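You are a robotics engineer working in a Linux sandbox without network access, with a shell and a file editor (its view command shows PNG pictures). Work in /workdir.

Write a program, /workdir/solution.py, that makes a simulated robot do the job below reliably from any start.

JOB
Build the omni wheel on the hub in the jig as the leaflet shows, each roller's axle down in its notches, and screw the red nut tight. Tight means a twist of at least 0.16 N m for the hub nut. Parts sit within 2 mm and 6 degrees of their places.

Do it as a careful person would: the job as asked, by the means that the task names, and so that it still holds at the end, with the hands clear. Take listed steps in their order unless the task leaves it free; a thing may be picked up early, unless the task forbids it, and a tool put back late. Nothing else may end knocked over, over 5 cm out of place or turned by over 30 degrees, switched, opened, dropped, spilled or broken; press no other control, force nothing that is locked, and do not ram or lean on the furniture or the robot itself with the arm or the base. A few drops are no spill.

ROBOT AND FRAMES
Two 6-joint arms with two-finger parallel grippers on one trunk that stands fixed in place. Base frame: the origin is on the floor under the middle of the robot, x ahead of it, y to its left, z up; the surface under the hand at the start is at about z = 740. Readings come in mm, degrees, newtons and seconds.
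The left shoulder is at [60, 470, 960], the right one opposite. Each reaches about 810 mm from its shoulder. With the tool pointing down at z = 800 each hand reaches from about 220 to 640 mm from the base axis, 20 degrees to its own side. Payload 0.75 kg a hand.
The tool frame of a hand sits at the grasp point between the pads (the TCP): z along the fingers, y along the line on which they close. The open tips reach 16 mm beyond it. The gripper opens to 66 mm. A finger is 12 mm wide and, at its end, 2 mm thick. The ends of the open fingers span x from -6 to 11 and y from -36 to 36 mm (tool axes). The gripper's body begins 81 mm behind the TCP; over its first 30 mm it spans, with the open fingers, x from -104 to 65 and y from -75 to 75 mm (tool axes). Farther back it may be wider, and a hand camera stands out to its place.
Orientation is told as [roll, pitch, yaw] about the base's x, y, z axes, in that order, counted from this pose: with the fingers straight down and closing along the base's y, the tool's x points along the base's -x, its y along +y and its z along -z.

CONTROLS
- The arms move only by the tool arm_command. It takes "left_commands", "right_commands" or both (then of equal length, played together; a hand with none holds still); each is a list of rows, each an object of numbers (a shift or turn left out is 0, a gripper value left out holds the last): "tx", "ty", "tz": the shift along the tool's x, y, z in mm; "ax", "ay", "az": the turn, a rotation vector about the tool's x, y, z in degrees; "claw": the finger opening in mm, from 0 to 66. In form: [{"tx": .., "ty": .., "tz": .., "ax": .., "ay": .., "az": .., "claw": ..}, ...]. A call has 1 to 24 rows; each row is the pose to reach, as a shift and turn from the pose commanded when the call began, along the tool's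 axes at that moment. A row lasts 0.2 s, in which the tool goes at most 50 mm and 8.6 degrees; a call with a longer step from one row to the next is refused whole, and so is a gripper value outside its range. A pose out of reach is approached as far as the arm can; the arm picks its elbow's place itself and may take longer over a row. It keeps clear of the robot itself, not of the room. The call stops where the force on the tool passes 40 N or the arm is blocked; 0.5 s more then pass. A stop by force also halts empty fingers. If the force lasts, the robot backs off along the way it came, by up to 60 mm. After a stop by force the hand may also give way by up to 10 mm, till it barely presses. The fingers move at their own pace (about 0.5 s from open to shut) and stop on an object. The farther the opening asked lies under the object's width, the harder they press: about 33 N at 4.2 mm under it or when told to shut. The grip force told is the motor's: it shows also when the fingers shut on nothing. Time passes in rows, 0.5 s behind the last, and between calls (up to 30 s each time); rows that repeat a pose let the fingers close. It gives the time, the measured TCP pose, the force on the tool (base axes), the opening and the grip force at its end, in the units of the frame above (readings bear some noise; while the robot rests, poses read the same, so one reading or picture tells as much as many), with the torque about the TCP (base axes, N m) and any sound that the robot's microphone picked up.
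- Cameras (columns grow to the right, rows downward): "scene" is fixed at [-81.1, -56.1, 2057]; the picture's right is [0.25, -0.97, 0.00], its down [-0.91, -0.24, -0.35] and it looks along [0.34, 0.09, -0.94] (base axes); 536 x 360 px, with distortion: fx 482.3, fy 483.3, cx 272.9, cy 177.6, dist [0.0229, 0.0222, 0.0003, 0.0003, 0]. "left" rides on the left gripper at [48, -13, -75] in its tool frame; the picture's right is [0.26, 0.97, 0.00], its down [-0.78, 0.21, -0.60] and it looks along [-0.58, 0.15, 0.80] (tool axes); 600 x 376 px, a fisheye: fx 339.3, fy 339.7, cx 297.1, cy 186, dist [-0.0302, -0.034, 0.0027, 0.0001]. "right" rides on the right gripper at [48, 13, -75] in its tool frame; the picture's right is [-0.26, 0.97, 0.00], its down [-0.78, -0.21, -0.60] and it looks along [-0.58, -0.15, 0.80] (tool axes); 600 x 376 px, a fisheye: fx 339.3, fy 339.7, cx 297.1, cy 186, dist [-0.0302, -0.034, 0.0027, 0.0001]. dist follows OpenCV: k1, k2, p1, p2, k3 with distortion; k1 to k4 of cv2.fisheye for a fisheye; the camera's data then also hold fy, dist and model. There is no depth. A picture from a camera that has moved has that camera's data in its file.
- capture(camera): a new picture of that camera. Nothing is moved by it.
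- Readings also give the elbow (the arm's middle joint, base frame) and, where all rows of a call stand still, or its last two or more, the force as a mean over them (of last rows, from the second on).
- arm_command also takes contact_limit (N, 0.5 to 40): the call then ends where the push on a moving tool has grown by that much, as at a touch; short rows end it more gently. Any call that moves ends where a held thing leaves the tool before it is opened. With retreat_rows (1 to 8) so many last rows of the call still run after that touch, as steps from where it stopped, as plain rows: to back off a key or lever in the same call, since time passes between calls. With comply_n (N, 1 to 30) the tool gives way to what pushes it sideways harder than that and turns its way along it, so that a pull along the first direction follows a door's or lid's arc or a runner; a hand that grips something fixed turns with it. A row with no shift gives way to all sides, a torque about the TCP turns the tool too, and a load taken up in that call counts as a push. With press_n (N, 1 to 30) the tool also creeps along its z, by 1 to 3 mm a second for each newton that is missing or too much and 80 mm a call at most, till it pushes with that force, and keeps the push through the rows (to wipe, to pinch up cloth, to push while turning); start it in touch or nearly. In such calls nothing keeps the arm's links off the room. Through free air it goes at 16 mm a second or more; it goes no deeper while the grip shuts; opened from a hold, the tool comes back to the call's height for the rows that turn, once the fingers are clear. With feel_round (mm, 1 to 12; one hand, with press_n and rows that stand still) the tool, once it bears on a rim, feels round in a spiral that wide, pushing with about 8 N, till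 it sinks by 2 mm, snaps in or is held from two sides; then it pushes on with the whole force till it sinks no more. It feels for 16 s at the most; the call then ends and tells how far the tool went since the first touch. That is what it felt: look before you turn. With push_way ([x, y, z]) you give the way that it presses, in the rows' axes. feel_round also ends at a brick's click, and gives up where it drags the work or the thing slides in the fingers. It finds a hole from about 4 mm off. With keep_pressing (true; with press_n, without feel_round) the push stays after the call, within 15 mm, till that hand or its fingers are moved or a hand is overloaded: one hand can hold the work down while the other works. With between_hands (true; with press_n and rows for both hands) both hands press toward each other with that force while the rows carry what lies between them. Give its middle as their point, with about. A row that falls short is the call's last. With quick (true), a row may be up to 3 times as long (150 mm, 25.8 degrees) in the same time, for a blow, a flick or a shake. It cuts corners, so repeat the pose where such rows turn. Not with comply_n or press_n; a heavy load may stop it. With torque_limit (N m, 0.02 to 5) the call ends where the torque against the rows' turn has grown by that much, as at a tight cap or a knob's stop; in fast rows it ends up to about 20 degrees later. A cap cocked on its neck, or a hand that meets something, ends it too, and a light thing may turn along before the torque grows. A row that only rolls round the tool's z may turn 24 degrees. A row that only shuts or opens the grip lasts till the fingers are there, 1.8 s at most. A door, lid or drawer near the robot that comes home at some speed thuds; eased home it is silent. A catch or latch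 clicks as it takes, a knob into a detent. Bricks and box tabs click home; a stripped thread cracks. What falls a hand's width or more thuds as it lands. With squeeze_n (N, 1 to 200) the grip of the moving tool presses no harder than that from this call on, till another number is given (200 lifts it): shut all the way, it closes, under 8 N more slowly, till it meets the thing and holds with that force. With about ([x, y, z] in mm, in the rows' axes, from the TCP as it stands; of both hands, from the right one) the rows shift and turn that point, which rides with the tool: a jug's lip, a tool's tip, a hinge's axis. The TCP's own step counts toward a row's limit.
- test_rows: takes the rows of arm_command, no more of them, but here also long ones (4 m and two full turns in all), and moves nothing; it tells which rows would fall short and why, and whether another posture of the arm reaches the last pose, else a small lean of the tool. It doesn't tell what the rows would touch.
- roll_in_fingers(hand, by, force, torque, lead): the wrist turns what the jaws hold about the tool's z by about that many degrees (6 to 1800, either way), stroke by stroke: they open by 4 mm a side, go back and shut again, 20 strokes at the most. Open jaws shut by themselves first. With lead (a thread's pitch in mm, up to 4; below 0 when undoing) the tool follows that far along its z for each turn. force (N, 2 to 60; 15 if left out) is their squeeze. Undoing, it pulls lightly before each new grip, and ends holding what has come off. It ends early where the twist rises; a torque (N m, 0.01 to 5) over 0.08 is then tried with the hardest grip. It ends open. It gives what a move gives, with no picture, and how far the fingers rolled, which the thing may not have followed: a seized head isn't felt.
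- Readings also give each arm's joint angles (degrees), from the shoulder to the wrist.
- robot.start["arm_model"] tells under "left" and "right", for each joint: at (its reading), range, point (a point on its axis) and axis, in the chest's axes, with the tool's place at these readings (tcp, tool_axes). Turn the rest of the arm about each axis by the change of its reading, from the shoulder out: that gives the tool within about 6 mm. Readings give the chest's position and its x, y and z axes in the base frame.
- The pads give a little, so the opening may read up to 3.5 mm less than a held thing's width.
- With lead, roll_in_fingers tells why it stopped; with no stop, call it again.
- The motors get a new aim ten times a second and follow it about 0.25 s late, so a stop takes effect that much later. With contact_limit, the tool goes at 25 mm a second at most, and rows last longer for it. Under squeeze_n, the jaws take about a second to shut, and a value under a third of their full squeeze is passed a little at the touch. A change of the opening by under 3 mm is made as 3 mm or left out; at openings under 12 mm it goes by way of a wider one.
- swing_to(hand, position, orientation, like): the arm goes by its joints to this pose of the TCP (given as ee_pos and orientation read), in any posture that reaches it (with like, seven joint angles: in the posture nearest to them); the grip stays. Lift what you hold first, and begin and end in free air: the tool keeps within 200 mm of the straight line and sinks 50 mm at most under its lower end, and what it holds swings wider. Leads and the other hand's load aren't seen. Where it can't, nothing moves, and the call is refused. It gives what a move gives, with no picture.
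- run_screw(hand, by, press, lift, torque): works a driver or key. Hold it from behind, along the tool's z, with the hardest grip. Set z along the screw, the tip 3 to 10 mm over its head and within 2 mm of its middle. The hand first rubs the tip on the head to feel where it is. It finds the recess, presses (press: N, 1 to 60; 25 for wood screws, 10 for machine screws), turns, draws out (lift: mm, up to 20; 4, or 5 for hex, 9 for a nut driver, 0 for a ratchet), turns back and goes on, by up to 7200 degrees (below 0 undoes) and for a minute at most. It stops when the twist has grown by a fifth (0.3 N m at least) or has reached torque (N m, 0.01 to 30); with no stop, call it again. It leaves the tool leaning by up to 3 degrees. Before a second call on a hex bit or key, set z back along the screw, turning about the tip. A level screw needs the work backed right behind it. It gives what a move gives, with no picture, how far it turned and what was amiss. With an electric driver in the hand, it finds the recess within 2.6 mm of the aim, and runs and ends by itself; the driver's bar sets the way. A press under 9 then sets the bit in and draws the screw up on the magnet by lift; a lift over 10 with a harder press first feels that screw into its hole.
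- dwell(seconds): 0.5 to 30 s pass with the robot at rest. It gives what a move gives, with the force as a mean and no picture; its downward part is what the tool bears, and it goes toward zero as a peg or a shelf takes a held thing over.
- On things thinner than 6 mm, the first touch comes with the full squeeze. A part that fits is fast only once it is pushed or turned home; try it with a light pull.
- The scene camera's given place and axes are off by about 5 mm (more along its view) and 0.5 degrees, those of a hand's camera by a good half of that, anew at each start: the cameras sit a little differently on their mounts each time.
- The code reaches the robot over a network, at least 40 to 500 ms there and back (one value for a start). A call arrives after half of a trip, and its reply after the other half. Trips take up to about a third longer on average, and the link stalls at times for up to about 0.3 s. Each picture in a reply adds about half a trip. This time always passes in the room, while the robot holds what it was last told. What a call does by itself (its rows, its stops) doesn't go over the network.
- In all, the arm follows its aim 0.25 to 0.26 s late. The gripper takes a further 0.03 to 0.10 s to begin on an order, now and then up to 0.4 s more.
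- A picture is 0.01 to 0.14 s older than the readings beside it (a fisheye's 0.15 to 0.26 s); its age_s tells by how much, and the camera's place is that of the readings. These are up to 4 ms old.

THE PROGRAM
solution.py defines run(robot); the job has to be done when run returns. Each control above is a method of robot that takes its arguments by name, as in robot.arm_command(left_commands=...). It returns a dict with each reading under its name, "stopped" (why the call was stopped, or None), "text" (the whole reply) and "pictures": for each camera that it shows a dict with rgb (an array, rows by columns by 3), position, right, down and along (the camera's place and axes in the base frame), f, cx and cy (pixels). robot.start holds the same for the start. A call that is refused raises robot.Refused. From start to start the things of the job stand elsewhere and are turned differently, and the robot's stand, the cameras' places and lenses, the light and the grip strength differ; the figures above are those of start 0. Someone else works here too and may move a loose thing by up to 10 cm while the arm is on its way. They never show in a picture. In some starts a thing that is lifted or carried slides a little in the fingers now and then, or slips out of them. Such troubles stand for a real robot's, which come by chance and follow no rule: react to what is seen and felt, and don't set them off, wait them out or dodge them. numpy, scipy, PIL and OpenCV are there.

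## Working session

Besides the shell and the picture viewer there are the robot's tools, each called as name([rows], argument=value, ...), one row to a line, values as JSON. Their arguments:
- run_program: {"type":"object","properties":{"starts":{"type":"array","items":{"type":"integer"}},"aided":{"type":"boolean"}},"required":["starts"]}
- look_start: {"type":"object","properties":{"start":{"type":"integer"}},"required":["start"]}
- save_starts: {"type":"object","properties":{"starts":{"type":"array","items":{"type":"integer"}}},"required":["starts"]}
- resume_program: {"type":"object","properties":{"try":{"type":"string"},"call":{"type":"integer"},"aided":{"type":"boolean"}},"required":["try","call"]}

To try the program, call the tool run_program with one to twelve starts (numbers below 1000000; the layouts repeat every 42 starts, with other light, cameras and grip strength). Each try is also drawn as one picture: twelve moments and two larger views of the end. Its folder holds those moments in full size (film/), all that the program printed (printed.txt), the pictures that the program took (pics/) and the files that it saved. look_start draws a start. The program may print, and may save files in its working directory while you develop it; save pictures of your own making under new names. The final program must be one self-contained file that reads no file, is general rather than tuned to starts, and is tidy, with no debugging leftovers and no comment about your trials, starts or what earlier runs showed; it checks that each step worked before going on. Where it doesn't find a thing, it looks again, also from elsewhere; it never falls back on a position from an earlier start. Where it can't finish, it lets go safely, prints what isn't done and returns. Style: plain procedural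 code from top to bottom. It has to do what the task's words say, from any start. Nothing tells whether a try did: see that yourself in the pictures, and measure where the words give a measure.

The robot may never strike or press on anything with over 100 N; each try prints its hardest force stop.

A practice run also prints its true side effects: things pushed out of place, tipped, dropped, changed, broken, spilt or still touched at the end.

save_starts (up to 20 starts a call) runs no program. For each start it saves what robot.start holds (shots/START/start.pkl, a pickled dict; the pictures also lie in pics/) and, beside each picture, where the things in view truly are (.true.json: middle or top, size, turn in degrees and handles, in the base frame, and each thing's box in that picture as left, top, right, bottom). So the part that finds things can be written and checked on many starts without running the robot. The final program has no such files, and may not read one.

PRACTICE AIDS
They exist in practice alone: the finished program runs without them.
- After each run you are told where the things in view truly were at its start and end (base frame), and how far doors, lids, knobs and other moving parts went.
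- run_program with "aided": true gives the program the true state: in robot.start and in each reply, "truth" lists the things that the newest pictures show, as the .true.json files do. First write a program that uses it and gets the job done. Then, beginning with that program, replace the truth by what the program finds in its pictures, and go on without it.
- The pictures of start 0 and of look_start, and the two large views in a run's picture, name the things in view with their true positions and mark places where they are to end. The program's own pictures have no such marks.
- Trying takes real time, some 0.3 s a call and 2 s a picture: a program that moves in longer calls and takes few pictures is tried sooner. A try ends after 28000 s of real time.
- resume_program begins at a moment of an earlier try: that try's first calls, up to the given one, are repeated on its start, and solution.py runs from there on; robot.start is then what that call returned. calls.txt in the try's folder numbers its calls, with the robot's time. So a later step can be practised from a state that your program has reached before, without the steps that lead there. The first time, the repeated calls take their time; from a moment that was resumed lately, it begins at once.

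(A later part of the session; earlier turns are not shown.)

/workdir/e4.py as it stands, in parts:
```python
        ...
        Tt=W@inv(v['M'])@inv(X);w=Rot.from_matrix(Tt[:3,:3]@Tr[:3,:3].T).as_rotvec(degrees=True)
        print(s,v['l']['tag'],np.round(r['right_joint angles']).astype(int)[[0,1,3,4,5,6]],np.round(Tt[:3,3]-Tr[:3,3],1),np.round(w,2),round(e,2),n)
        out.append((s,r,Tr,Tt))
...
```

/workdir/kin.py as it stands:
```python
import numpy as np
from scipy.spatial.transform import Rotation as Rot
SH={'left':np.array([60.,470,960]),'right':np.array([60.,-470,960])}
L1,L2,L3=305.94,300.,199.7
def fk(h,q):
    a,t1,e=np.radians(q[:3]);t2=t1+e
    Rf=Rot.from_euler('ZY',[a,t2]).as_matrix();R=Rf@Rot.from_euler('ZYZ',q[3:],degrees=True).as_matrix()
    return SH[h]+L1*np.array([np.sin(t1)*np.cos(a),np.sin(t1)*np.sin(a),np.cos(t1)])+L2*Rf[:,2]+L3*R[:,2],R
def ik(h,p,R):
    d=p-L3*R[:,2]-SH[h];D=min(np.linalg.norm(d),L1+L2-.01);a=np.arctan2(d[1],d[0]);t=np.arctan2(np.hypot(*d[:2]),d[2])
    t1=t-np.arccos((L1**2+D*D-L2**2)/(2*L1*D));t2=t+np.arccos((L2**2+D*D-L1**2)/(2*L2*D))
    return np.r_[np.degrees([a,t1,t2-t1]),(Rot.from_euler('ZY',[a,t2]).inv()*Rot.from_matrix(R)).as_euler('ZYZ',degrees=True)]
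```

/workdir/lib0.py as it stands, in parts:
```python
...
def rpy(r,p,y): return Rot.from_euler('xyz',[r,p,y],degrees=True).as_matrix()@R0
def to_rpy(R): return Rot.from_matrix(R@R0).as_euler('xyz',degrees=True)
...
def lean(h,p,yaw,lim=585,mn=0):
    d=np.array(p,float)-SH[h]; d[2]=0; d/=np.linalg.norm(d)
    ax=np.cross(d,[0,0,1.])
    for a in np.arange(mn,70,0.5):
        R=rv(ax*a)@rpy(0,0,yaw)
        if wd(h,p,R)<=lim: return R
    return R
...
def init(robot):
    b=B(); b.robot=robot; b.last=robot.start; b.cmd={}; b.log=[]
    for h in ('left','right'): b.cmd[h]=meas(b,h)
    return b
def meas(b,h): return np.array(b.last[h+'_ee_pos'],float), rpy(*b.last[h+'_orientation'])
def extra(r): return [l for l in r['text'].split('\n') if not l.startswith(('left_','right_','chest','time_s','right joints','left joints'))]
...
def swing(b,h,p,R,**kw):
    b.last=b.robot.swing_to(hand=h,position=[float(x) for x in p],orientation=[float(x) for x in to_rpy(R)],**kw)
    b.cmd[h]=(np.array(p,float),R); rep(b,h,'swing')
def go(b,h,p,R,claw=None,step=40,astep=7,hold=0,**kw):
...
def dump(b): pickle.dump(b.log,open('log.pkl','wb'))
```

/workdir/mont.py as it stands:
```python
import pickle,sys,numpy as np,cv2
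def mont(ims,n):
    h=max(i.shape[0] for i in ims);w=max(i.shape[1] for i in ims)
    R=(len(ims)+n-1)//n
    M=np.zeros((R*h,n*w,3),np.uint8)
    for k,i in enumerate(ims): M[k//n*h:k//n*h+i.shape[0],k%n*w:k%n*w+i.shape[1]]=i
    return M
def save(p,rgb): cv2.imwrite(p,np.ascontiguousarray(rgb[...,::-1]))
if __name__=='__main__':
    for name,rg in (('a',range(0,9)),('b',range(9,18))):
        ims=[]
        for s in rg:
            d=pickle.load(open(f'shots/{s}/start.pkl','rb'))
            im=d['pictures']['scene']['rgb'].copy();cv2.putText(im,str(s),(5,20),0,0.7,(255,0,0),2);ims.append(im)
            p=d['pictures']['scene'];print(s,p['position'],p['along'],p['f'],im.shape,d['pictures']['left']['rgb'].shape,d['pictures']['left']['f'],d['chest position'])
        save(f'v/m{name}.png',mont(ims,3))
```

```bash
cd /workdir && python -c "import matplotlib" ; cat > e8.py <<'E'
import pickle,numpy as np,cv2
from kin import *
from lib0 import rpy
np.set_printoptions(suppress=True,linewidth=200,precision=2)
def qread(h,r): return ik(h,np.array(r[h+'_ee_pos']),rpy(*r[h+'_orientation']))
if __name__=='__main__':
  im=np.full((1200,1200,3),255,np.uint8)
  for n,s in enumerate((27,13)):
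    D=pickle.load(open(f'runs/011_start{s}/fr.pkl','rb'))
    if n==0:
        for d in D:
            if 'e' in d and d['e'] in (18,16,14,13,12): print(d['e'],d['t'][:150].replace('\n',' '))
    D=[d for d in D if 'q' in d]
    for b in range(6):
        B=D[b*32:b*32+32];Q=np.array([d['q'] for d in B]);M=np.array([qread(d['h'],d['r']) for d in B]);sg=B[0]['s']
        if (n,b) in((0,1),): 
            for d,q,m in zip(B,Q,M): print(d['k'],(q-Q[0])*sg,(q-m)*sg,np.array(d['r'][d['h']+'_joint angles'])[[0,1,3,4,5,6]])
        for j in range(6):
            x0,y0=j*200,b*200;c=(0,0,255) if n==0 else (255,0,0)
            e=(Q[:,j]-M[:,j])*sg[j];sc=45 if j==1 else 90;off=-1.2 if j==1 else 0
            pts=np.c_[x0+4+np.arange(32)*6,y0+100-(e-off)*sc].astype(np.int32)
            cv2.polylines(im,[pts],False,c,1,cv2.LINE_AA);cv2.rectangle(im,(x0,y0),(x0+200,y0+200),(0,0,0));cv2.line(im,(x0,int(y0+100+off*sc)),(x0+200,int(y0+100+off*sc)),(180,180,180))
  cv2.imwrite('v/a.png',im)
E
python e8.py
```

```text
18 every row is in reach
16 every row is in reach
14 every row is in reach
13 every row is in reach
12 every row is in reach
18 every row is in reach
16 every row is in reach
14 every row is in reach
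13 every row is in reach
12 every row is in reach
0 [-0.  0.  0.  0.  0. -0.] [-0.22 -1.94 -1.17 -0.11  0.02 -0.31] [ 46.9  49.1  45.4  -1.1  70.9 -20.3]
1 [0.48 1.8  0.9  0.72 0.72 0.72] [ 0.15 -0.38 -0.68  0.26 -0.01  0.18] [ 46.8  49.4  45.9  -0.7  71.6 -20.5]
2 [0.96 3.6  1.8  1.44 1.44 1.44] [ 0.19 -0.12 -0.91  0.29  0.48  0.27] [ 46.4  50.8  47.1  -0.1  71.8 -21.2]
3 [1.08 3.72 1.92 1.56 1.56 1.56] [ 0.25 -0.33 -0.82  0.3   0.39  0.26] [ 46.3  51.1  47.2   0.1  72.  -21.3]
4 [1.2  3.84 2.04 1.68 1.68 1.68] [ 0.11 -0.15 -0.83  0.04  0.56  0.02] [ 46.   51.2  47.2   0.4  72.  -21.6]
5 [1.32 3.96 2.16 1.8  1.8  1.8 ] [ 0.19 -0.51 -0.51  0.12 -0.02  0.13] [ 46.   51.6  47.1   0.4  72.6 -21.6]
6 [1.44 4.08 2.28 1.92 1.92 1.92] [ 0.24 -0.3  -1.03  0.27  0.56  0.18] [ 45.9  51.5  47.6   0.4  72.2 -21.7]
7 [1.56 4.2  2.4  2.04 2.04 2.04] [ 0.09 -0.23 -0.88  0.11  0.5   0.04] [ 45.7  51.6  47.6   0.7  72.5 -22. ]
8 [1.68 4.32 2.52 2.16 2.16 2.16] [ 0.2  -0.21 -0.76  0.25  0.39  0.14] [ 45.7  51.7  47.6   0.7  72.7 -22. ]
9 [1.8  4.44 2.64 2.28 2.28 2.28] [ 0.1  -0.05 -0.86  0.14  0.62 -0.02] [ 45.4  51.7  47.8   0.9  72.6 -22.3]
10 [1.92 4.56 2.76 2.4  2.4  2.4 ] [ 0.22 -0.05 -0.94  0.07  0.45  0.01] [ 45.4  51.8  48.    1.2  72.8 -22.4]
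11 [2.04 4.68 2.88 2.52 2.52 2.52] [ 0.22 -0.6  -0.64  0.18 -0.25  0.07] [ 45.3  52.4  47.8   1.2  73.7 -22.5]
12 [2.04 4.68 2.88 2.52 2.52 2.52] [ 0.21 -0.65 -0.5   0.18 -0.34  0.06] [ 45.3  52.5  47.7   1.2  73.7 -22.5]
13 [2.04 4.68 2.88 2.52 2.52 2.52] [ 0.19 -0.57 -0.64  0.14 -0.18  0.03] [ 45.3  52.5  47.7   1.2  73.7 -22.5]
14 [2.44 5.08 3.28 2.92 2.92 2.92] [ 0.24 -0.23 -0.85  0.12  0.52  0.25] [ 45.   52.4  48.5   1.5  73.3 -22.6]
15 [2.84 5.48 3.68 3.32 3.32 3.32] [ 0.35 -0.01 -0.86  0.39  0.69  0.29] [ 44.6  52.7  48.8   1.7  73.6 -23. ]
16 [3.24 5.88 4.08 3.72 3.72 3.72] [ 0.26 -0.19 -0.51  0.31  0.44  0.25] [ 44.2  53.2  48.9   2.2  74.2 -23.4]
17 [2.28 2.28 2.28 2.28 2.28 2.28] [ 0.03 -2.16 -0.82  0.04 -0.4  -0.11] [ 44.9  51.6  47.4   1.   73.6 -22.4]
18 [2.16 2.16 2.16 2.16 2.16 2.16] [-0.09 -2.1  -0.82 -0.12 -0.19 -0.22] [ 44.9  51.4  47.3   1.   73.3 -22.4]
19 [2.04 2.04 2.04 2.04 2.04 2.04] [-0.15 -2.03 -0.92  0.08  0.04 -0.27] [ 44.9  51.2  47.4   0.8  72.8 -22.3]
20 [1.92 1.92 1.92 1.92 1.92 1.92] [-0.21 -2.15 -0.23 -0.05 -0.58 -0.3 ] [ 45.   51.2  46.4   0.7  73.4 -22.1]
21 [1.8 1.8 1.8 1.8 1.8 1.8] [-0.12 -2.18 -0.47  0.06 -0.59 -0.15] [ 45.2  51.2  46.4   0.5  73.4 -21.9]
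22 [1.68 1.68 1.68 1.68 1.68 1.68] [-0.07 -2.34 -0.45  0.24 -0.39  0.  ] [ 45.4  51.2  46.5   0.3  72.9 -21.7]
23 [1.56 1.56 1.56 1.56 1.56 1.56] [-0.21 -1.95 -0.66 -0.03  0.21 -0.21] [ 45.4  50.7  46.5   0.3  72.3 -21.6]
24 [1.44 1.44 1.44 1.44 1.44 1.44] [-0.26 -2.07 -0.72 -0.08 -0.06 -0.16] [ 45.5  50.6  46.5   0.3  72.4 -21.6]
25 [1.32 1.32 1.32 1.32 1.32 1.32] [-0.17 -2.22 -0.57 -0.02 -0.26 -0.11] [ 45.6  50.7  46.2   0.1  72.5 -21.4]
26 [1.2 1.2 1.2 1.2 1.2 1.2] [-0.18 -2.24 -0.39  0.1  -0.49 -0.03] [ 45.8  50.6  45.9  -0.1  72.6 -21.3]
27 [1.2 1.2 1.2 1.2 1.2 1.2] [-0.18 -2.22 -0.37  0.14 -0.4  -0.11] [ 45.8  50.6  45.9  -0.2  72.5 -21.2]
28 [1.2 1.2 1.2 1.2 1.2 1.2] [-0.16 -2.23 -0.27  0.14 -0.49 -0.09] [ 45.8  50.5  45.9  -0.2  72.5 -21.2]
29 [0.8 0.8 0.8 0.8 0.8 0.8] [-0.2  -2.24 -0.71 -0.29 -0.2  -0.16] [ 46.1  50.2  45.9  -0.1  71.8 -20.9]
30 [0.4 0.4 0.4 0.4 0.4 0.4] [-0.06 -2.23 -0.95  0.02 -0.2   0.05] [ 46.7  49.8  45.7  -0.8  71.5 -20.3]
31 [-0.  0.  0.  0.  0. -0.] [-0.15 -1.76 -1.46 -0.27  0.47 -0.05] [ 47.   48.9  45.8  -1.   70.4 -20. ]Traceback (most recent call last):
  File "<string>", line 1, in <module>
    import matplotlib
ModuleNotFoundError: No module named 'matplotlib'
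```

View /workdir/v/a.png

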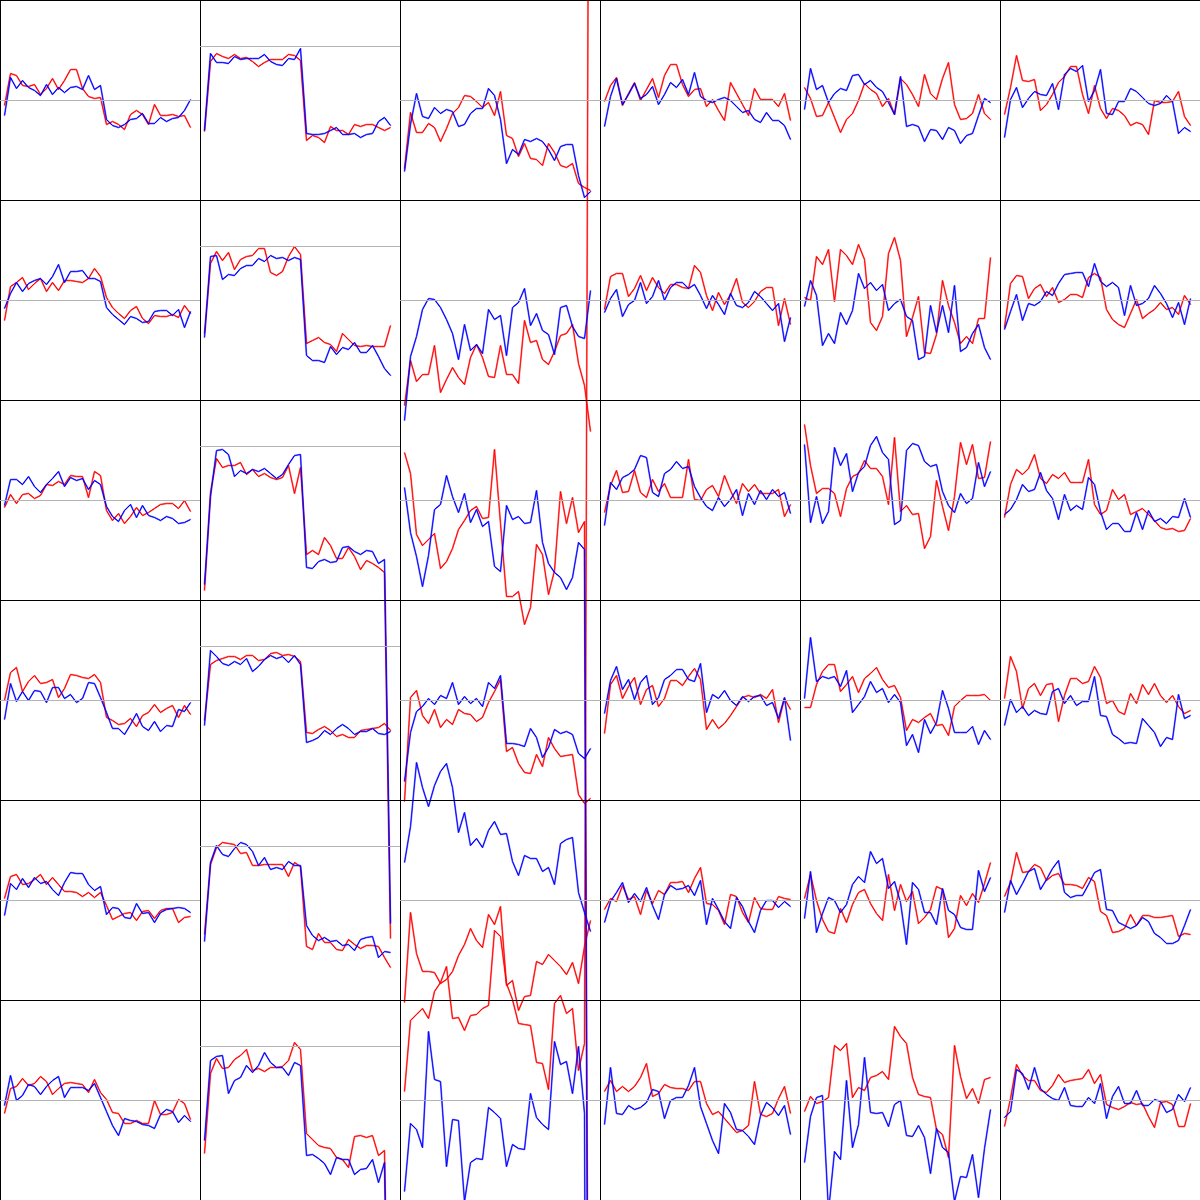

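```bash
cd /workdir && cat > e9.py <<'E'
from e8 import *
for s in (27,):
    D=[d for d in pickle.load(open(f'runs/011_start{s}/fr.pkl','rb')) if 'q' in d]
    print(open(f'runs/011_start{s}/printed.txt').read()[:900])
    for b in range(6):
        B=D[b*32:b*32+32];h=B[0]['h'];Q=np.array([d['q'] for d in B]);M=np.array([qread(h,d['r']) for d in B])
        J=np.array([d['r'][h+'_joint angles'] for d in B])[:,[0,1,3,4,5,6]]
        sg=np.sign([np.corrcoef(J[:,j],M[:,j])[0,1] for j in range(6)]);print(h,Q[0].round(),sg,(J*sg-M).mean(0),(J*sg-M).std(0))
        E=[]
        for q,m in zip(Q,M):
            p,R=fk(h,q);pm,Rm=fk(h,m);Z=Rot.from_euler('z',q[0],degrees=True).as_matrix();E.append(np.r_[(pm-p)@Z,Rot.from_matrix(Rm@R.T).as_rotvec(degrees=True)@Z])
        E=np.array(E);print('   +',E[3:17].mean(0),E[3:17].std(0),' -',E[20:30].mean(0),E[20:30].std(0))
        if b==1:
            for k in range(32): print(k,E[k],B[k]['r'][h+'_force'],B[k]['r'][h+'_wrist_torque'])
E
python e9.py
```

```text
right [54. 35. 74. -1. 67.  0.] [1. 1. 1. 1. 1. 1.] [ -0.   -11.21  11.19  -0.01   0.08  -0.05] [0.04 0.04 0.05 0.04 0.05 0.05]
   + [-1.18  0.74 -2.99 -0.14  0.38  0.1 ] [0.42 0.54 0.75 0.12 0.1  0.12]  - [ -6.32  -1.39 -18.24   0.01   2.56  -0.05] [0.75 0.33 0.73 0.11 0.25 0.16]
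right [ 47.  58.  33.  -1.  71. -20.] [1. 1. 1. 1. 1. 1.] [  0.01 -11.17  11.12  -0.02   0.12  -0.04] [0.03 0.05 0.07 0.05 0.06 0.05]
   + [-2.75  1.49 -7.16 -0.17  0.74  0.11] [1.12 0.48 1.8  0.09 0.43 0.06]  - [ -5.9   -1.92 -26.25  -0.04   2.99  -0.04] [0.61 0.41 1.19 0.13 0.22 0.07]
0 [ -5.94  -2.04 -28.18   0.03   3.09   0.07] [-0.4, 0.7, -5.7] [0.2, -0.08, 0.01]
1 [-3.05  0.74 -8.19 -0.22  1.06 -0.01] [-12.3, -14.7, -1.4] [0.18, -0.13, -0.02]
2 [-2.26  1.08 -6.21 -0.24  0.54 -0.03] [-6.3, -6.3, 2.0] [0.05, -0.15, -0.03]
3 [-2.6   1.69 -7.97 -0.25  0.76  0.03] [3.5, 3.8, 3.3] [-0.25, 0.1, -0.04]
4 [-1.75  1.06 -6.04 -0.04  0.41  0.1 ] [0.0, 0.4, 3.4] [0.01, -0.14, -0.01]
5 [-3.06  1.53 -8.31 -0.1   1.04  0.08] [-9.3, -9.8, 1.7] [0.15, -0.18, 0.02]
6 [-2.96  1.55 -8.69 -0.24  0.77  0.1 ] [6.8, 6.6, 2.7] [-0.21, 0.14, -0.02]
7 [-2.44  0.57 -7.18 -0.1   0.62  0.06] [-0.8, -0.2, 1.2] [-0.04, -0.04, 0.01]
8 [-2.25  1.22 -6.28 -0.23  0.57  0.09] [-4.2, -3.7, 1.3] [0.15, -0.02, -0.02]
9 [-1.63  0.58 -5.09 -0.14  0.29  0.14] [4.1, 3.3, 3.4] [-0.2, 0.08, -0.01]
10 [-2.62  2.   -5.61 -0.07  0.54  0.21] [-5.0, -4.3, 1.3] [0.1, -0.27, -0.02]
11 [-4.81  1.64 -9.84 -0.17  1.48  0.19] [-16.4, -15.8, -0.9] [0.19, -0.15, 0.01]
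12 [-4.6   1.57 -9.64 -0.17  1.48  0.19] [-15.2, -15.4, 0.5] [0.18, -0.15, -0.03]
13 [-4.53  1.5  -9.54 -0.13  1.39  0.19] [-14.4, -14.6, 0.0] [0.17, -0.13, -0.02]
14 [-2.47  2.08 -6.92 -0.1   0.58  0.01] [-4.9, -5.1, 2.1] [0.07, -0.2, -0.04]
15 [-1.53  2.26 -4.61 -0.36  0.19  0.11] [0.5, 0.9, 2.6] [0.01, -0.08, -0.01]
16 [-1.27  1.59 -4.59 -0.29  0.27  0.06] [2.5, 1.7, 3.0] [0.11, -0.22, -0.03]
17 [ -8.24   0.19 -27.5   -0.06   3.38   0.16] [1.0, -0.3, -6.1] [0.12, -0.07, 0.03]
18 [ -7.3   -0.51 -26.84   0.08   3.11   0.11] [4.0, 4.8, -4.9] [-0.09, -0.01, 0.03]
19 [ -6.71  -1.85 -26.69  -0.12   2.91   0.12] [11.5, 12.5, -3.0] [-0.11, 0.21, 0.04]
20 [ -6.04  -2.   -24.34  -0.     2.96   0.09] [-2.9, -2.7, -5.3] [0.14, -0.03, -0.01]
21 [ -7.05  -1.44 -26.11  -0.08   3.24   0.04] [-0.9, -0.5, -5.9] [0.08, 0.01, 0.0]
22 [ -6.44  -1.53 -27.58  -0.24   3.18  -0.04] [8.5, 8.0, -4.0] [-0.13, 0.21, 0.05]
23 [ -4.54  -2.07 -24.47  -0.01   2.4   -0.  ] [10.3, 9.9, -2.8] [-0.08, -0.01, 0.01]
24 [ -5.82  -2.51 -26.26   0.05   2.86  -0.12] [6.5, 6.1, -3.2] [-0.11, 0.14, 0.02]
25 [ -6.02  -1.76 -27.16   0.     3.05  -0.07] [-2.3, -2.6, -5.7] [0.24, -0.12, 0.0]
26 [ -6.    -2.22 -26.46  -0.1    3.12  -0.14] [7.1, 6.4, -3.8] [-0.03, 0.18, -0.01]
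27 [ -5.58  -2.36 -26.06  -0.16   2.99  -0.06] [9.7, 9.4, -2.1] [-0.12, 0.21, 0.0]
28 [ -5.51  -2.15 -25.66  -0.16   2.99  -0.06] [10.3, 10.5, -3.2] [-0.14, 0.22, 0.01]
29 [ -5.97  -1.17 -28.35   0.25   3.15  -0.06] [8.0, 7.5, -3.8] [-0.11, 0.18, 0.0]
30 [ -6.55  -0.71 -29.92  -0.01   3.38  -0.11] [-0.9, -0.6, -6.4] [0.25, -0.14, 0.03]
31 [ -5.32  -0.65 -27.68   0.26   2.75  -0.1 ] [11.1, 12.9, -2.1] [-0.17, 0.19, 0.04]
right [44. 64. 24. -1. 59.  2.] [1. 1. 1. 1. 1. 1.] [ -0.01 -11.19  11.12   0.02   0.1   -0.06] [0.03 0.06 0.13 0.05 0.09 0.07]
   + [-2.76 -2.28 -9.27 -0.01  1.08 -0.35] [0.7  0.93 1.45 0.09 0.25 0.09]  - [ -5.34   1.04 -33.43  -0.22   3.14   0.3 ] [0.44 0.66 0.88 0.07 0.15 0.06]
left [-54.  35.  74.   1.  65.  20.] [-1.  1.  1. -1.  1. -1.] [ -0.   -11.21  11.18   0.02   0.06   0.04] [0.03 0.04 0.05 0.05 0.04 0.05]
   + [-0.42 -1.14 -2.54  0.14  0.15 -0.13] [0.68 0.33 0.63 0.12 0.14 0.05]  - [ -6.73   1.12 -18.68  -0.05   2.71   0.2 ] [0.94 0.43 0.66 0.12 0.2  0.09]
left [-47.  58.  33.  -1.  73.  -5.] [-1.  1.  1. -1.  1. -1.] [  0.01 -11.17  11.11  -0.01   0.13   0.05] [0.03 0.05 0.09 0.05 0.07 0.05]
   + [-2.66 -1.84 -6.34 -0.15  0.77  0.1 ] [0.77 0.54 1.61 0.11 0.26 0.08]  - [ -5.87   1.87 -28.2    0.12   2.94  -0.07] [0.99 0.45 1.14 0.11 0.28 0.06]
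left [-46.  64.  27.   1.  56.  -9.] [-1.  1.  1. -1.  1. -1.] [ -0.01 -11.19  11.14   0.     0.09   0.04] [0.04 0.06 0.12 0.06 0.08 0.05]
   + [ -3.6   -1.5  -11.48   0.26   1.17  -0.37] [0.44 0.59 0.81 0.07 0.18 0.06]  - [ -5.4    1.51 -31.83  -0.23   3.02   0.27] [0.6  0.73 1.18 0.13 0.26 0.07]
```

```bash
cd /workdir && cat > e9.py <<'E'
from e8 import *
def jac(h,q):
    p,R=fk(h,q);J=[]
    for j in range(6):
        d=np.zeros(6);d[j]=1e-3;p2,R2=fk(h,q+d);J.append(np.r_[(p2-p)/1000,Rot.from_matrix(R2@R.T).as_rotvec()]/np.radians(1e-3))
    return np.array(J).T
if __name__=='__main__':
  for s in (27,13):
    D=[d for d in pickle.load(open(f'runs/011_start{s}/fr.pkl','rb')) if 'q' in d]
    for b in range(6):
        B=D[b*32:b*32+30];h=B[0]['h'];Q=np.array([d['q'] for d in B]);M=np.array([qread(h,d['r']) for d in B])
        Tq=np.array([jac(h,m).T@np.r_[d['r'][h+'_force'],d['r'][h+'_wrist_torque']] for m,d in zip(M,B)]);E=Q-M
        F=[np.polyfit(E[:,j],Tq[:,j],1) for j in range(6)]
        print(h,'kp',np.array([f[0] for f in F]),'zero',np.array([-f[1]/f[0] for f in F]),'res',np.array([(Tq[:,j]-np.polyval(F[j],E[:,j])).std()/abs(F[j][0]) for j in range(6)]),'sd',E.std(0))
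E
python e9.py
```

```text
right kp [-0.57 -2.43 -2.98  0.12 -0.08 -0.03] zero [-0.11 -0.96 -0.53  0.16 -5.43 -0.06] res [0.48 0.2  0.31 0.89 7.19 1.01] sd [0.2  0.81 0.28 0.15 0.18 0.21]
right kp [-0.1  -1.4   1.65 -0.13 -0.17 -0.04] zero [-0.3  -0.65 -0.95  0.05  0.31  0.07] res [ 3.02  1.01  1.48  0.8  11.8   0.46] sd [0.19 0.94 0.23 0.15 0.41 0.18]
right kp [-0.13 -2.18  0.51  0.22 -2.31 -0.01] zero [-0.01 -1.08 -1.37  0.12 -0.11  0.43] res [2.66 0.61 3.91 0.44 0.6  3.75] sd [0.16 0.98 0.47 0.12 0.32 0.25]
left kp [-0.6  -2.32 -2.58  0.07 -0.21  0.1 ] zero [ 0.13 -0.94 -0.54  0.04 -1.82  0.2 ] res [0.39 0.2  0.34 1.54 1.99 0.29] sd [0.21 0.82 0.34 0.2  0.22 0.16]
left kp [-0.98 -2.22 -1.35 -0.62 -4.47 -0.1 ] zero [ 0.01 -0.99 -0.82  0.   -0.03  0.01] res [0.28 0.56 1.58 0.22 0.3  0.31] sd [0.17 0.96 0.29 0.14 0.18 0.26]
left kp [-1.41 -0.51 -2.25  0.01  0.34 -0.2 ] zero [-0.05  0.84 -0.59  0.27 -0.84 -0.03] res [0.19 3.47 1.35 5.33 8.4  0.18] sd [0.18 0.96 0.4  0.19 0.33 0.19]
right kp [-0.8  -2.26 -2.16 -0.52  1.27  0.01] zero [-0.08 -0.85 -0.37  0.03  0.12 -0.99] res [0.29 0.19 0.32 0.26 0.29 2.66] sd [0.19 0.82 0.26 0.15 0.26 0.18]
right kp [-0.64 -1.38  0.44  0.21 -0.5   0.01] zero [-0.1  -1.38  1.95  0.07 -2.06  0.09] res [0.49 1.07 5.72 0.58 4.28 2.01] sd [0.21 1.   0.29 0.11 0.27 0.17]
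right kp [-0.48 -1.5   0.41 -0.4  -2.02  0.12] zero [-0.   -1.12  0.07 -0.08 -0.47 -0.17] res [0.73 1.04 5.75 0.23 1.02 0.36] sd [0.19 1.05 0.35 0.19 0.31 0.18]
left kp [-0.36 -2.2  -1.08 -0.64  0.4  -0.15] zero [ 0.14 -0.93 -0.54 -0.14  0.99  0.15] res [0.64 0.19 0.89 0.19 1.09 0.2 ] sd [0.19 0.8  0.29 0.16 0.29 0.21]
left kp [-0.46  0.8  -6.95 -0.24 -8.21 -0.08] zero [ 0.1  -1.78 -0.75  0.02 -0.04 -0.09] res [0.61 1.45 0.45 0.42 0.37 0.28] sd [0.17 0.94 0.39 0.16 0.26 0.28]
left kp [-0.45 -1.45 -0.39 -0.18  0.44 -0.15] zero [ 0.04 -1.07  0.09  0.05 -0.03  0.19] res [0.79 1.03 5.76 0.5  4.47 0.34] sd [0.19 1.08 0.47 0.22 0.4  0.14]
```

```bash
cd /workdir && cat > body.py <<'E'
def run(robot):
    b=init(robot); b.quiet=1; out=[]
    try:
        swing(b,'left',[300,400,1000],rpy(0,0,0)); swing(b,'right',[300,-400,1000],rpy(0,0,0))
        h='right';p=[480,-30,880];R=lean(h,p,45,mn=12,lim=592);go(b,h,np.add(p,[0,0,40]),lean(h,p,45,mn=25,lim=592));go(b,h,p,R)
        def rec(tag,r): out.append(dict(tag=tag,r={k:v for k,v in r.items() if k.startswith(h) or k in('time_s','stopped')},x=extra(r)))
        for tag,rows,kw in [('0',[{}],{}),('.004',[dict(ty=.004)],{}),('.02',[dict(ty=.02)],{}),('.1',[dict(ty=.1)],{}),('.3',[dict(ty=.3)],{}),('.8',[dict(ty=-.8)],{}),('az',[dict(az=.1)],{}),
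                            ('.3x4',[dict(ty=.3)]*4,{}),('ramp',[dict(ty=.05*k) for k in range(1,7)],{}),('cl',[dict(ty=-.3)],dict(contact_limit=30)),('quick',[dict(ty=.3)],dict(quick=True)),('comply',[dict(ty=-.3)],dict(comply_n=30)),('tq',[dict(ty=.3,az=.1)],dict(torque_limit=3))]:
            for k in range(10): rec(tag,robot.arm_command(right_commands=rows,**kw))
        for k in range(8): rec('claw',robot.arm_command(right_commands=[dict(claw=30+10*(k%2))]))
        for k in range(8): rec('swing',robot.swing_to(hand=h,position=[480,-30+.3*k,880],orientation=[float(x) for x in to_rpy(R)]))
    finally: pickle.dump(out,open('fr.pkl','wb'))
E
cat lib0.py kin.py body.py > solution.py
```

```text
(no output)
```

run_program(starts=[27], aided=true)

```text
start 27: the program ran to its end; ended at 153 s after 150 calls; force stops 0; side effects: none; picture: runs/012_start27/film.png
truly, at the start (base frame, mm): notched plate middle [416.0, -123.0, 747.0], turned -32.0 degrees; star plate middle [632.0, -135.0, 748.0], turned 159.0 degrees; rubber roller middle [390.0, 312.0, 752.0], turned -100.0 degrees; rubber roller middle [567.0, 301.0, 752.0], turned 109.0 degrees; rubber roller middle [538.0, 159.0, 761.0], turned 4.0 degrees; rubber roller middle [662.0, 76.0, 752.0], turned -14.0 degrees; rubber roller middle [359.0, 160.0, 752.0], turned -18.0 degrees; rubber roller middle [727.0, 225.0, 752.0], turned 41.0 degrees; rubber roller middle [576.0, 201.0, 761.0], turned 116.0 degrees; rubber roller middle [386.0, 35.0, 752.0], turned 180.0 degrees; hub nut middle [438.0, 41.0, 747.0], turned -105.0 degrees; parts board middle [543.0, 203.0, 746.0], turned -90.0 degrees; wheel hub middle [540.0, 30.0, 782.0], turned -90.0 degrees
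truly, at the end (base frame, mm): notched plate middle [416.0, -123.0, 747.0], turned -32.0 degrees; star plate middle [632.0, -135.0, 748.0], turned 159.0 degrees; rubber roller middle [390.0, 312.0, 752.0], turned -100.0 degrees; rubber roller middle [567.0, 301.0, 752.0], turned 109.0 degrees; rubber roller middle [538.0, 159.0, 761.0], turned 4.0 degrees; rubber roller middle [662.0, 76.0, 752.0], turned -14.0 degrees; rubber roller middle [359.0, 160.0, 752.0], turned -18.0 degrees; rubber roller middle [727.0, 225.0, 752.0], turned 41.0 degrees; rubber roller middle [576.0, 201.0, 761.0], turned 116.0 degrees; rubber roller middle [386.0, 35.0, 752.0], turned 180.0 degrees; hub nut middle [438.0, 41.0, 747.0], turned -105.0 degrees; wheel hub middle [540.0, 30.0, 782.0], turned -90.0 degrees; parts board middle [543.0, 203.0, 746.0], turned -90.0 degrees; leaflet middle [837.0, -57.0, 873.0], turned -86.0 degrees; red plug middle [586.0, -391.0, 746.0], turned -90.0 degrees; red lead middle [493.0, -415.0, 743.0]
```

```bash
cd /workdir && cat > e9.py <<'E'
from e8 import *
import glob
D=pickle.load(open(sorted(glob.glob('runs/*/fr.pkl'))[-1],'rb'));Z=Rot.from_euler('z',47,degrees=True).as_matrix()
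P0=np.array(D[0]['r']['right_ee_pos'])
for tag in dict.fromkeys(d['tag'] for d in D):
    B=[d for d in D if d['tag']==tag];P=(np.array([d['r']['right_ee_pos'] for d in B])-P0)@Z
    print(tag,'dt',round(np.diff([d['r']['time_s'] for d in B]).mean(),2),B[-1]['x'],'\n  r',P[:,0].round(1),'\n  t',P[:,1].round(1),'\n  z',P[:,2].round(1))
E
python e9.py
```

```text
0 dt 0.87 [] 
  r [0.  0.1 0.3 0.3 0.4 0.4 0.6 0.6 0.6 0.6] 
  t [ 0.  -0.  -0.  -0.  -0.1 -0.1  0.4  0.4  0.4  0.3] 
  z [0.  0.1 0.1 0.1 0.1 0.1 0.2 0.1 0.1 0.1]
.004 dt 0.87 [] 
  r [0.6 0.6 0.6 0.7 0.7 0.7 0.7 0.7 0.8 0.8] 
  t [ 0.3  0.3  0.3  0.3  0.3  0.3  0.3  0.3 -0.2 -0.2] 
  z [ 0.   0.  -0.1 -0.1 -0.2 -0.2 -0.3 -0.3 -0.7 -0.8]
.02 dt 0.86 [] 
  r [0.8 0.8 0.8 0.8 0.8 0.8 0.8 0.7 0.6 0.6] 
  t [-0.2 -0.2 -0.2 -0.2 -0.2 -0.2 -0.2 -0.3 -0.4 -0.4] 
  z [-0.8 -0.9 -0.9 -1.  -1.  -1.1 -1.2 -1.2 -1.2 -1.2]
.1 dt 0.87 [] 
  r [0.6 0.7 0.8 0.8 0.8 0.8 0.8 0.8 0.8 0.8] 
  t [-0.4 -0.3 -0.4 -0.4 -0.3 -0.3 -0.3 -0.3 -0.2 -0.2] 
  z [-1.3 -1.3 -1.3 -1.3 -1.3 -1.3 -1.3 -1.4 -1.5 -1.6]
.3 dt 0.88 [] 
  r [0.8 0.7 0.7 0.7 0.8 0.8 0.9 0.9 0.9 0.8] 
  t [-0.2 -0.2  0.4  0.5  0.6  0.6  1.2  1.2  1.9  2.5] 
  z [-1.6 -1.7 -1.7 -1.7 -1.7 -1.7 -1.8 -1.8 -1.8 -1.9]
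.8 dt 0.88 [] 
  r [0.7 0.8 0.9 0.8 0.8 0.7 0.9 0.9 1.  0.9] 
  t [ 2.6  2.7  2.6  2.7  1.3  1.3 -0.1 -0.1 -1.9 -3.3] 
  z [-1.9 -1.9 -1.9 -1.9 -1.7 -1.8 -1.8 -1.9 -2.  -2.1]
az dt 0.87 [] 
  r [0.8 0.8 0.8 0.8 1.3 1.3 1.1 1.1 0.9 0.9] 
  t [-3.5 -3.5 -3.5 -3.5 -3.7 -3.7 -3.7 -3.6 -3.6 -3.7] 
  z [-2.2 -2.2 -2.3 -2.4 -2.5 -2.8 -3.  -3.1 -3.2 -4. ]
.3x4 dt 1.47 [] 
  r [0.6 0.5 0.5 0.5 0.6 0.6 0.6 0.7 0.6 0.7] 
  t [-3.7 -3.6 -3.6 -3.6 -3.6 -3.6 -3.6 -3.5 -3.4 -3.3] 
  z [-4.3 -4.5 -4.5 -4.5 -4.5 -4.5 -4.5 -4.4 -4.3 -4.3]
ramp dt 1.89 [] 
  r [0.8 0.6 0.5 0.7 0.7 0.5 0.5 0.5 0.2 0.3] 
  t [-3.4 -2.6 -2.4 -1.8 -1.1 -1.1 -1.  -0.7  0.2  0.3] 
  z [-4.2 -4.3 -4.5 -4.4 -4.5 -5.  -4.9 -4.8 -4.7 -4.7]
cl dt 0.86 [] 
  r [0.3 0.2 0.2 0.2 0.2 0.2 0.4 0.4 0.3 0.3] 
  t [0.3 0.3 0.3 0.3 0.3 0.3 0.3 0.3 0.3 0.3] 
  z [-4.6 -4.6 -4.6 -4.6 -4.7 -4.7 -4.7 -4.6 -4.6 -4.6]
quick dt 0.88 [] 
  r [0.2 0.1 0.1 0.1 0.1 0.1 0.1 0.1 0.2 0.2] 
  t [0.2 0.1 0.1 0.1 0.1 0.1 0.1 0.1 0.2 0.3] 
  z [-4.7 -4.8 -4.8 -4.8 -4.8 -4.8 -4.7 -4.7 -4.6 -4.6]
comply dt 0.88 [] 
  r [0.2 0.2 0.2 0.2 0.2 0.2 0.2 0.1 0.1 0.2] 
  t [0.6 0.6 0.7 0.7 0.7 0.7 0.7 0.6 0.6 0.6] 
  z [-4.5 -4.5 -4.5 -4.5 -4.6 -4.6 -4.6 -4.6 -4.6 -4.6]
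tq dt 0.87 [] 
  r [ 0.1  0.1 -0.2 -0.1 -0.1 -0.   0.1  0.1 -0.   0.1] 
  t [ 0.5  0.5 -0.8 -0.5 -0.4 -0.3 -0.4 -0.4 -0.1 -0.1] 
  z [-4.5 -4.5 -4.7 -4.6 -4.5 -4.5 -4.4 -4.4 -4.2 -4.1]
claw dt 1.16 [] 
  r [ 0.1  0.2  0.2  0.1 -0.1 -0.1 -0.1 -0. ] 
  t [-0.   0.3  0.4  0.6  0.2  0.4  0.5  0.6] 
  z [-4.  -4.  -4.  -3.8 -3.8 -3.8 -3.8 -3.8]
swing dt 0.87 [] 
  r [0.2 0.2 0.3 0.5 0.6 0.3 0.6 1.6] 
  t [0.7 0.7 0.7 0.6 0.7 0.4 0.4 0.5] 
  z [-3.2 -3.1 -3.1 -2.8 -2.7 -2.6 -2.2 -1. ]
```

```bash
cd /workdir && cat > body.py <<'E'
def rows_q(b,h,Q,**kw):
    p0,Rc=b.cmd[h];rows=[]
    for q in Q:
        p,R=fk(h,q);rows.append(dict(zip(('tx','ty','tz','ax','ay','az'),map(float,np.r_[Rc.T@(p-p0),Rot.from_matrix(Rc.T@R).as_rotvec(degrees=True)]))))
    b.last=b.robot.arm_command(**{h+'_commands':rows},**kw);b.cmd[h]=(p,R)
    if extra(b.last): print(extra(b.last))
    return b.last
def run(robot):
    b=init(robot); b.quiet=1; out=[]
    try:
        swing(b,'left',[300,400,1000],rpy(0,0,0)); swing(b,'right',[300,-400,1000],rpy(0,0,0))
        h='right';p=np.array([480,-30,930.]);R=lean(h,p,45,mn=20,lim=585);go(b,h,np.add(p,[0,0,40]),lean(h,p,45,mn=30,lim=592));go(b,h,p,R);q=ik(h,p,R)
        def rec(tag,r): out.append(dict(tag=tag,q=q.copy(),r={k:v for k,v in r.items() if k.startswith(h) or k in('time_s','stopped')},x=extra(r)))
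        I=np.eye(6)
        for tag,d,n in [('sh+',I[1]*.1,1),('el+',I[2]*.12,1),('wp+',I[4]*.12,1),('wp-',I[4]*-.12,1),('el-',I[2]*-.12,1),('fr+',I[3]*.12,1),('all',np.array([0,.12,.12,0,.12,0]),1),('all4',np.array([0,.12,.12,0,.12,0]),4),('down',np.array([0,.1,0,0,-.1,0]),1),('rad',np.array([0,-.15,.3,0,-.15,0]),1)]:
            for k in range(12):
                q0=q;q=q+d;rec(tag,rows_q(b,h,[q0+d*(i+1)/n for i in range(n)]))
    finally: pickle.dump(out,open('fr.pkl','wb'))
E
cat lib0.py kin.py body.py > solution.py
```

```text
(no output)
```

run_program(starts=[27], aided=true)

```text
start 27: the program ran to its end; ended at 120 s after 124 calls; force stops 0; side effects: none; picture: runs/013_start27/film.png
truly, at the start (base frame, mm): notched plate middle [416.0, -123.0, 747.0], turned -32.0 degrees; star plate middle [632.0, -135.0, 748.0], turned 159.0 degrees; rubber roller middle [390.0, 312.0, 752.0], turned -100.0 degrees; rubber roller middle [567.0, 301.0, 752.0], turned 109.0 degrees; rubber roller middle [538.0, 159.0, 761.0], turned 4.0 degrees; rubber roller middle [662.0, 76.0, 752.0], turned -14.0 degrees; rubber roller middle [359.0, 160.0, 752.0], turned -18.0 degrees; rubber roller middle [727.0, 225.0, 752.0], turned 41.0 degrees; rubber roller middle [576.0, 201.0, 761.0], turned 116.0 degrees; rubber roller middle [386.0, 35.0, 752.0], turned 180.0 degrees; hub nut middle [438.0, 41.0, 747.0], turned -105.0 degrees; parts board middle [543.0, 203.0, 746.0], turned -90.0 degrees; wheel hub middle [540.0, 30.0, 782.0], turned -90.0 degrees
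truly, at the end (base frame, mm): notched plate middle [416.0, -123.0, 747.0], turned -32.0 degrees; star plate middle [632.0, -135.0, 748.0], turned 159.0 degrees; rubber roller middle [390.0, 312.0, 752.0], turned -100.0 degrees; rubber roller middle [567.0, 301.0, 752.0], turned 109.0 degrees; rubber roller middle [538.0, 159.0, 761.0], turned 4.0 degrees; rubber roller middle [662.0, 76.0, 752.0], turned -14.0 degrees; rubber roller middle [359.0, 160.0, 752.0], turned -18.0 degrees; rubber roller middle [727.0, 225.0, 752.0], turned 41.0 degrees; rubber roller middle [576.0, 201.0, 761.0], turned 116.0 degrees; rubber roller middle [386.0, 35.0, 752.0], turned 180.0 degrees; hub nut middle [438.0, 41.0, 747.0], turned -105.0 degrees; wheel hub middle [540.0, 30.0, 782.0], turned -90.0 degrees; parts board middle [543.0, 203.0, 746.0], turned -90.0 degrees; leaflet middle [837.0, -57.0, 873.0], turned -86.0 degrees; red plug middle [586.0, -391.0, 746.0], turned -90.0 degrees; red lead middle [493.0, -415.0, 743.0]
```

```bash
cd /workdir && cat > e9.py <<'E'
from e8 import *
import glob
D=pickle.load(open(sorted(glob.glob('runs/*/fr.pkl'))[-1],'rb'));m0=qread('right',D[0]['r']);print(m0)
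for tag in dict.fromkeys(d['tag'] for d in D):
    B=[d for d in D if d['tag']==tag];M=np.array([qread('right',d['r']) for d in B]);Q=np.array([d['q'] for d in B])
    print(tag,'offset at end',(Q-M)[-1])
    for j in (1,2,4)+((3,) if tag=='fr+' else ()): print('   ',j,' '.join('%5.2f'%x for x in M[:,j]-m0[j]))
    m0=M[-1]
E
python e9.py
```

```text
[46.34 52.24 45.17 -0.04 63.79  1.28]
sh+ offset at end [-0.03 -0.6  -0.28  0.01 -0.41  0.03]
    1  0.00  0.06  0.24  0.45  0.52  0.48  1.05  1.04  1.05  1.52  1.65  1.68
    2  0.00 -0.09 -0.25 -0.05 -0.20 -0.12 -0.62 -0.59 -0.59 -0.96 -1.17 -1.24
    4  0.00  0.03  0.21  0.00  0.08 -0.16  0.57  0.15  0.04  0.54  0.82  0.86
el+ offset at end [-0.01 -0.66 -0.32 -0.36 -0.17  0.2 ]
    1  0.01  0.01  0.02  0.03 -0.03 -0.13  0.03  0.04  0.04  0.02  0.04  0.05
    2  0.05  0.14  0.19  0.18  0.36  1.03  0.92  0.93  0.95  1.41  1.50  1.48
    4 -0.06 -0.45 -0.40 -0.31 -0.43 -0.80 -0.35 -0.37 -0.39 -0.73 -0.45 -0.25
wp+ offset at end [-0.05 -0.79 -0.33 -0.08 -0.1   0.13]
    1  0.02  0.03 -0.01  0.03  0.15  0.15  0.10  0.15  0.12  0.12  0.14  0.14
    2 -0.04 -0.01  0.07  0.09 -0.07 -0.07  0.03 -0.03  0.07  0.03  0.00  0.00
    4  0.02 -0.01 -0.06 -0.12  0.83  0.83  0.67  0.59  0.51  1.35  1.37  1.37
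wp- offset at end [-0.01 -0.95 -0.25 -0.15 -0.25  0.1 ]
    1  0.00  0.04  0.04  0.08  0.08  0.10  0.15  0.06  0.10  0.14  0.12  0.16
    2  0.01 -0.06 -0.03 -0.09 -0.09 -0.13 -0.18 -0.01  0.01 -0.07 -0.00 -0.07
    4 -0.02  0.02 -0.30 -0.29 -0.29 -0.37 -0.37 -0.56 -1.41 -1.08 -1.32 -1.29
el- offset at end [-0.   -1.01 -0.62 -0.23  0.03  0.16]
    1  0.04  0.10 -0.00  0.05  0.03  0.11  0.05  0.05  0.05  0.07  0.15  0.06
    2 -0.07 -0.20 -0.02 -0.11 -0.35 -0.89 -0.77 -0.77 -0.76 -0.83 -1.25 -1.08
    4  0.03  0.30 -0.38 -0.24 -0.08  0.37 -0.28 -0.28 -0.29 -0.04  0.19 -0.28
fr+ offset at end [-0.05 -0.97 -0.64  0.25  0.24  0.15]
    1  0.00  0.01 -0.04 -0.05 -0.02 -0.03 -0.05 -0.05 -0.03 -0.04 -0.04 -0.04
    2  0.00 -0.05  0.05  0.09 -0.02  0.03  0.07  0.07  0.03  0.02  0.02  0.02
    4  0.00  0.03 -0.11 -0.14 -0.18 -0.21 -0.23 -0.23 -0.21 -0.21 -0.21 -0.21
    3  0.00  0.00  0.00 -0.00  0.47  0.47  0.60  0.60  0.59  0.96  0.96  0.96
all offset at end [-0.04 -0.38 -0.77 -0.05  0.51  0.14]
    1  0.02  0.02  0.28  0.28  0.50  0.36  0.48  0.43  0.86  0.84  0.87  0.85
    2 -0.02 -0.02 -0.23 -0.23 -0.23  0.44  0.26  0.55  0.55  0.62  0.83  1.56
    4  0.30  0.29  1.04  1.03  1.51  0.79  1.15  1.01  1.68  1.54  1.49  1.18
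all4 offset at end [-0.05 -0.39 -0.21 -0.12 -0.01 -0.21]
    1  0.08  0.26  0.42  0.37  0.39  1.00  0.95  0.95  0.98  1.16  1.48  1.45
    2 -0.06  0.10  0.04  0.28  0.40  0.19  0.43  0.52  0.69  0.63  0.61  0.89
    4  0.57  0.62  0.93  0.74  0.81  1.80  1.22  1.33  1.23  1.70  1.89  1.95
down offset at end [-0.02 -0.25 -0.63 -0.15  0.17 -0.14]
    1  0.15  0.10  0.10  0.16  0.48  0.50  0.48  0.60  0.76  0.78  1.03  1.06
    2 -0.05  0.09  0.15  0.28  0.10  0.13  0.21  0.24  0.29  0.30  0.45  0.42
    4  0.10 -0.19 -0.25 -0.54 -0.38 -0.53 -0.59 -0.83 -0.86 -1.08 -1.27 -1.38
rad offset at end [-0.02 -1.91 -0.16 -0.11  0.05 -0.12]
    1  0.01  0.04  0.06  0.02  0.00 -0.07 -0.06  0.02 -0.05 -0.15 -0.12 -0.14
    2  0.01  0.11  0.30  0.83  0.90  1.48  1.73  1.91  2.46  2.93  3.09  3.13
    4 -0.03 -0.05 -0.06 -0.45 -0.50 -0.81 -0.96 -1.03 -1.31 -1.68 -1.67 -1.69
```

```bash
cd /workdir && cat e2.py | head -8; python - <<'E'
import pickle,cv2,numpy as np
from mont import *
print([(d['e'],d['t'][:70]) for d in pickle.load(open('runs/011_start27/fr.pkl','rb')) if 'e' in d][5:9])
L=pickle.load(open('runs/006_start0/log.pkl','rb'))
def crop(i,x,y,r,g=.6):
    im=L[i]['r']['pictures'][L[i]['cam']]['rgb'];im=np.pad(im,((99,99),(99,99),(0,0)))[y-r+99:y+r+99,x-r+99:x+r+99]
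    return cv2.resize(((im/255.)**g*255).astype(np.uint8),(400,400),interpolation=cv2.INTER_CUBIC)
ims=[crop(12,296,76,50),crop(10,341,227,40),crop(10,293,84,55),crop(5,185,130,45,.5),crop(5,340,175,45,.5),crop(15,282,110,55,1)]
save('v/a.png',mont(ims,3))
save('v/b.png',mont([cv2.resize(L[i]['r']['pictures'][L[i]['cam']]['rgb'],None,fx=.66,fy=.66,interpolation=cv2.INTER_AREA) for i in (11,13,17,18,19,6)],3))
E
```

```text
from vis0 import *
L=pickle.load(open('runs/007_start0/log.pkl','rb'))
g=lambda i,gm=.6:((i/255.)**gm*255).astype(np.uint8)
ims=[g(l['r']['pictures'][l['cam']]['rgb']) for l in L if l['tag']=='hub']
save('v/a.png',mont([i[:260,130:470] for i in ims[:12]],4))
ims=[g(l['r']['pictures'][l['cam']]['rgb'],.45) for l in L if l['tag']=='finger']
o=[g(l['r']['pictures'][l['cam']]['rgb'],.5) for l in L if l['tag']=='other']
save('v/b.png',mont([ims[0],ims[3],ims[9],ims[10],o[0],o[2]],3))
[(12, 'every row is in reach'), (11, 'every row is in reach'), (10, 'every row is in reach'), (8, 'every row is in reach')]
```

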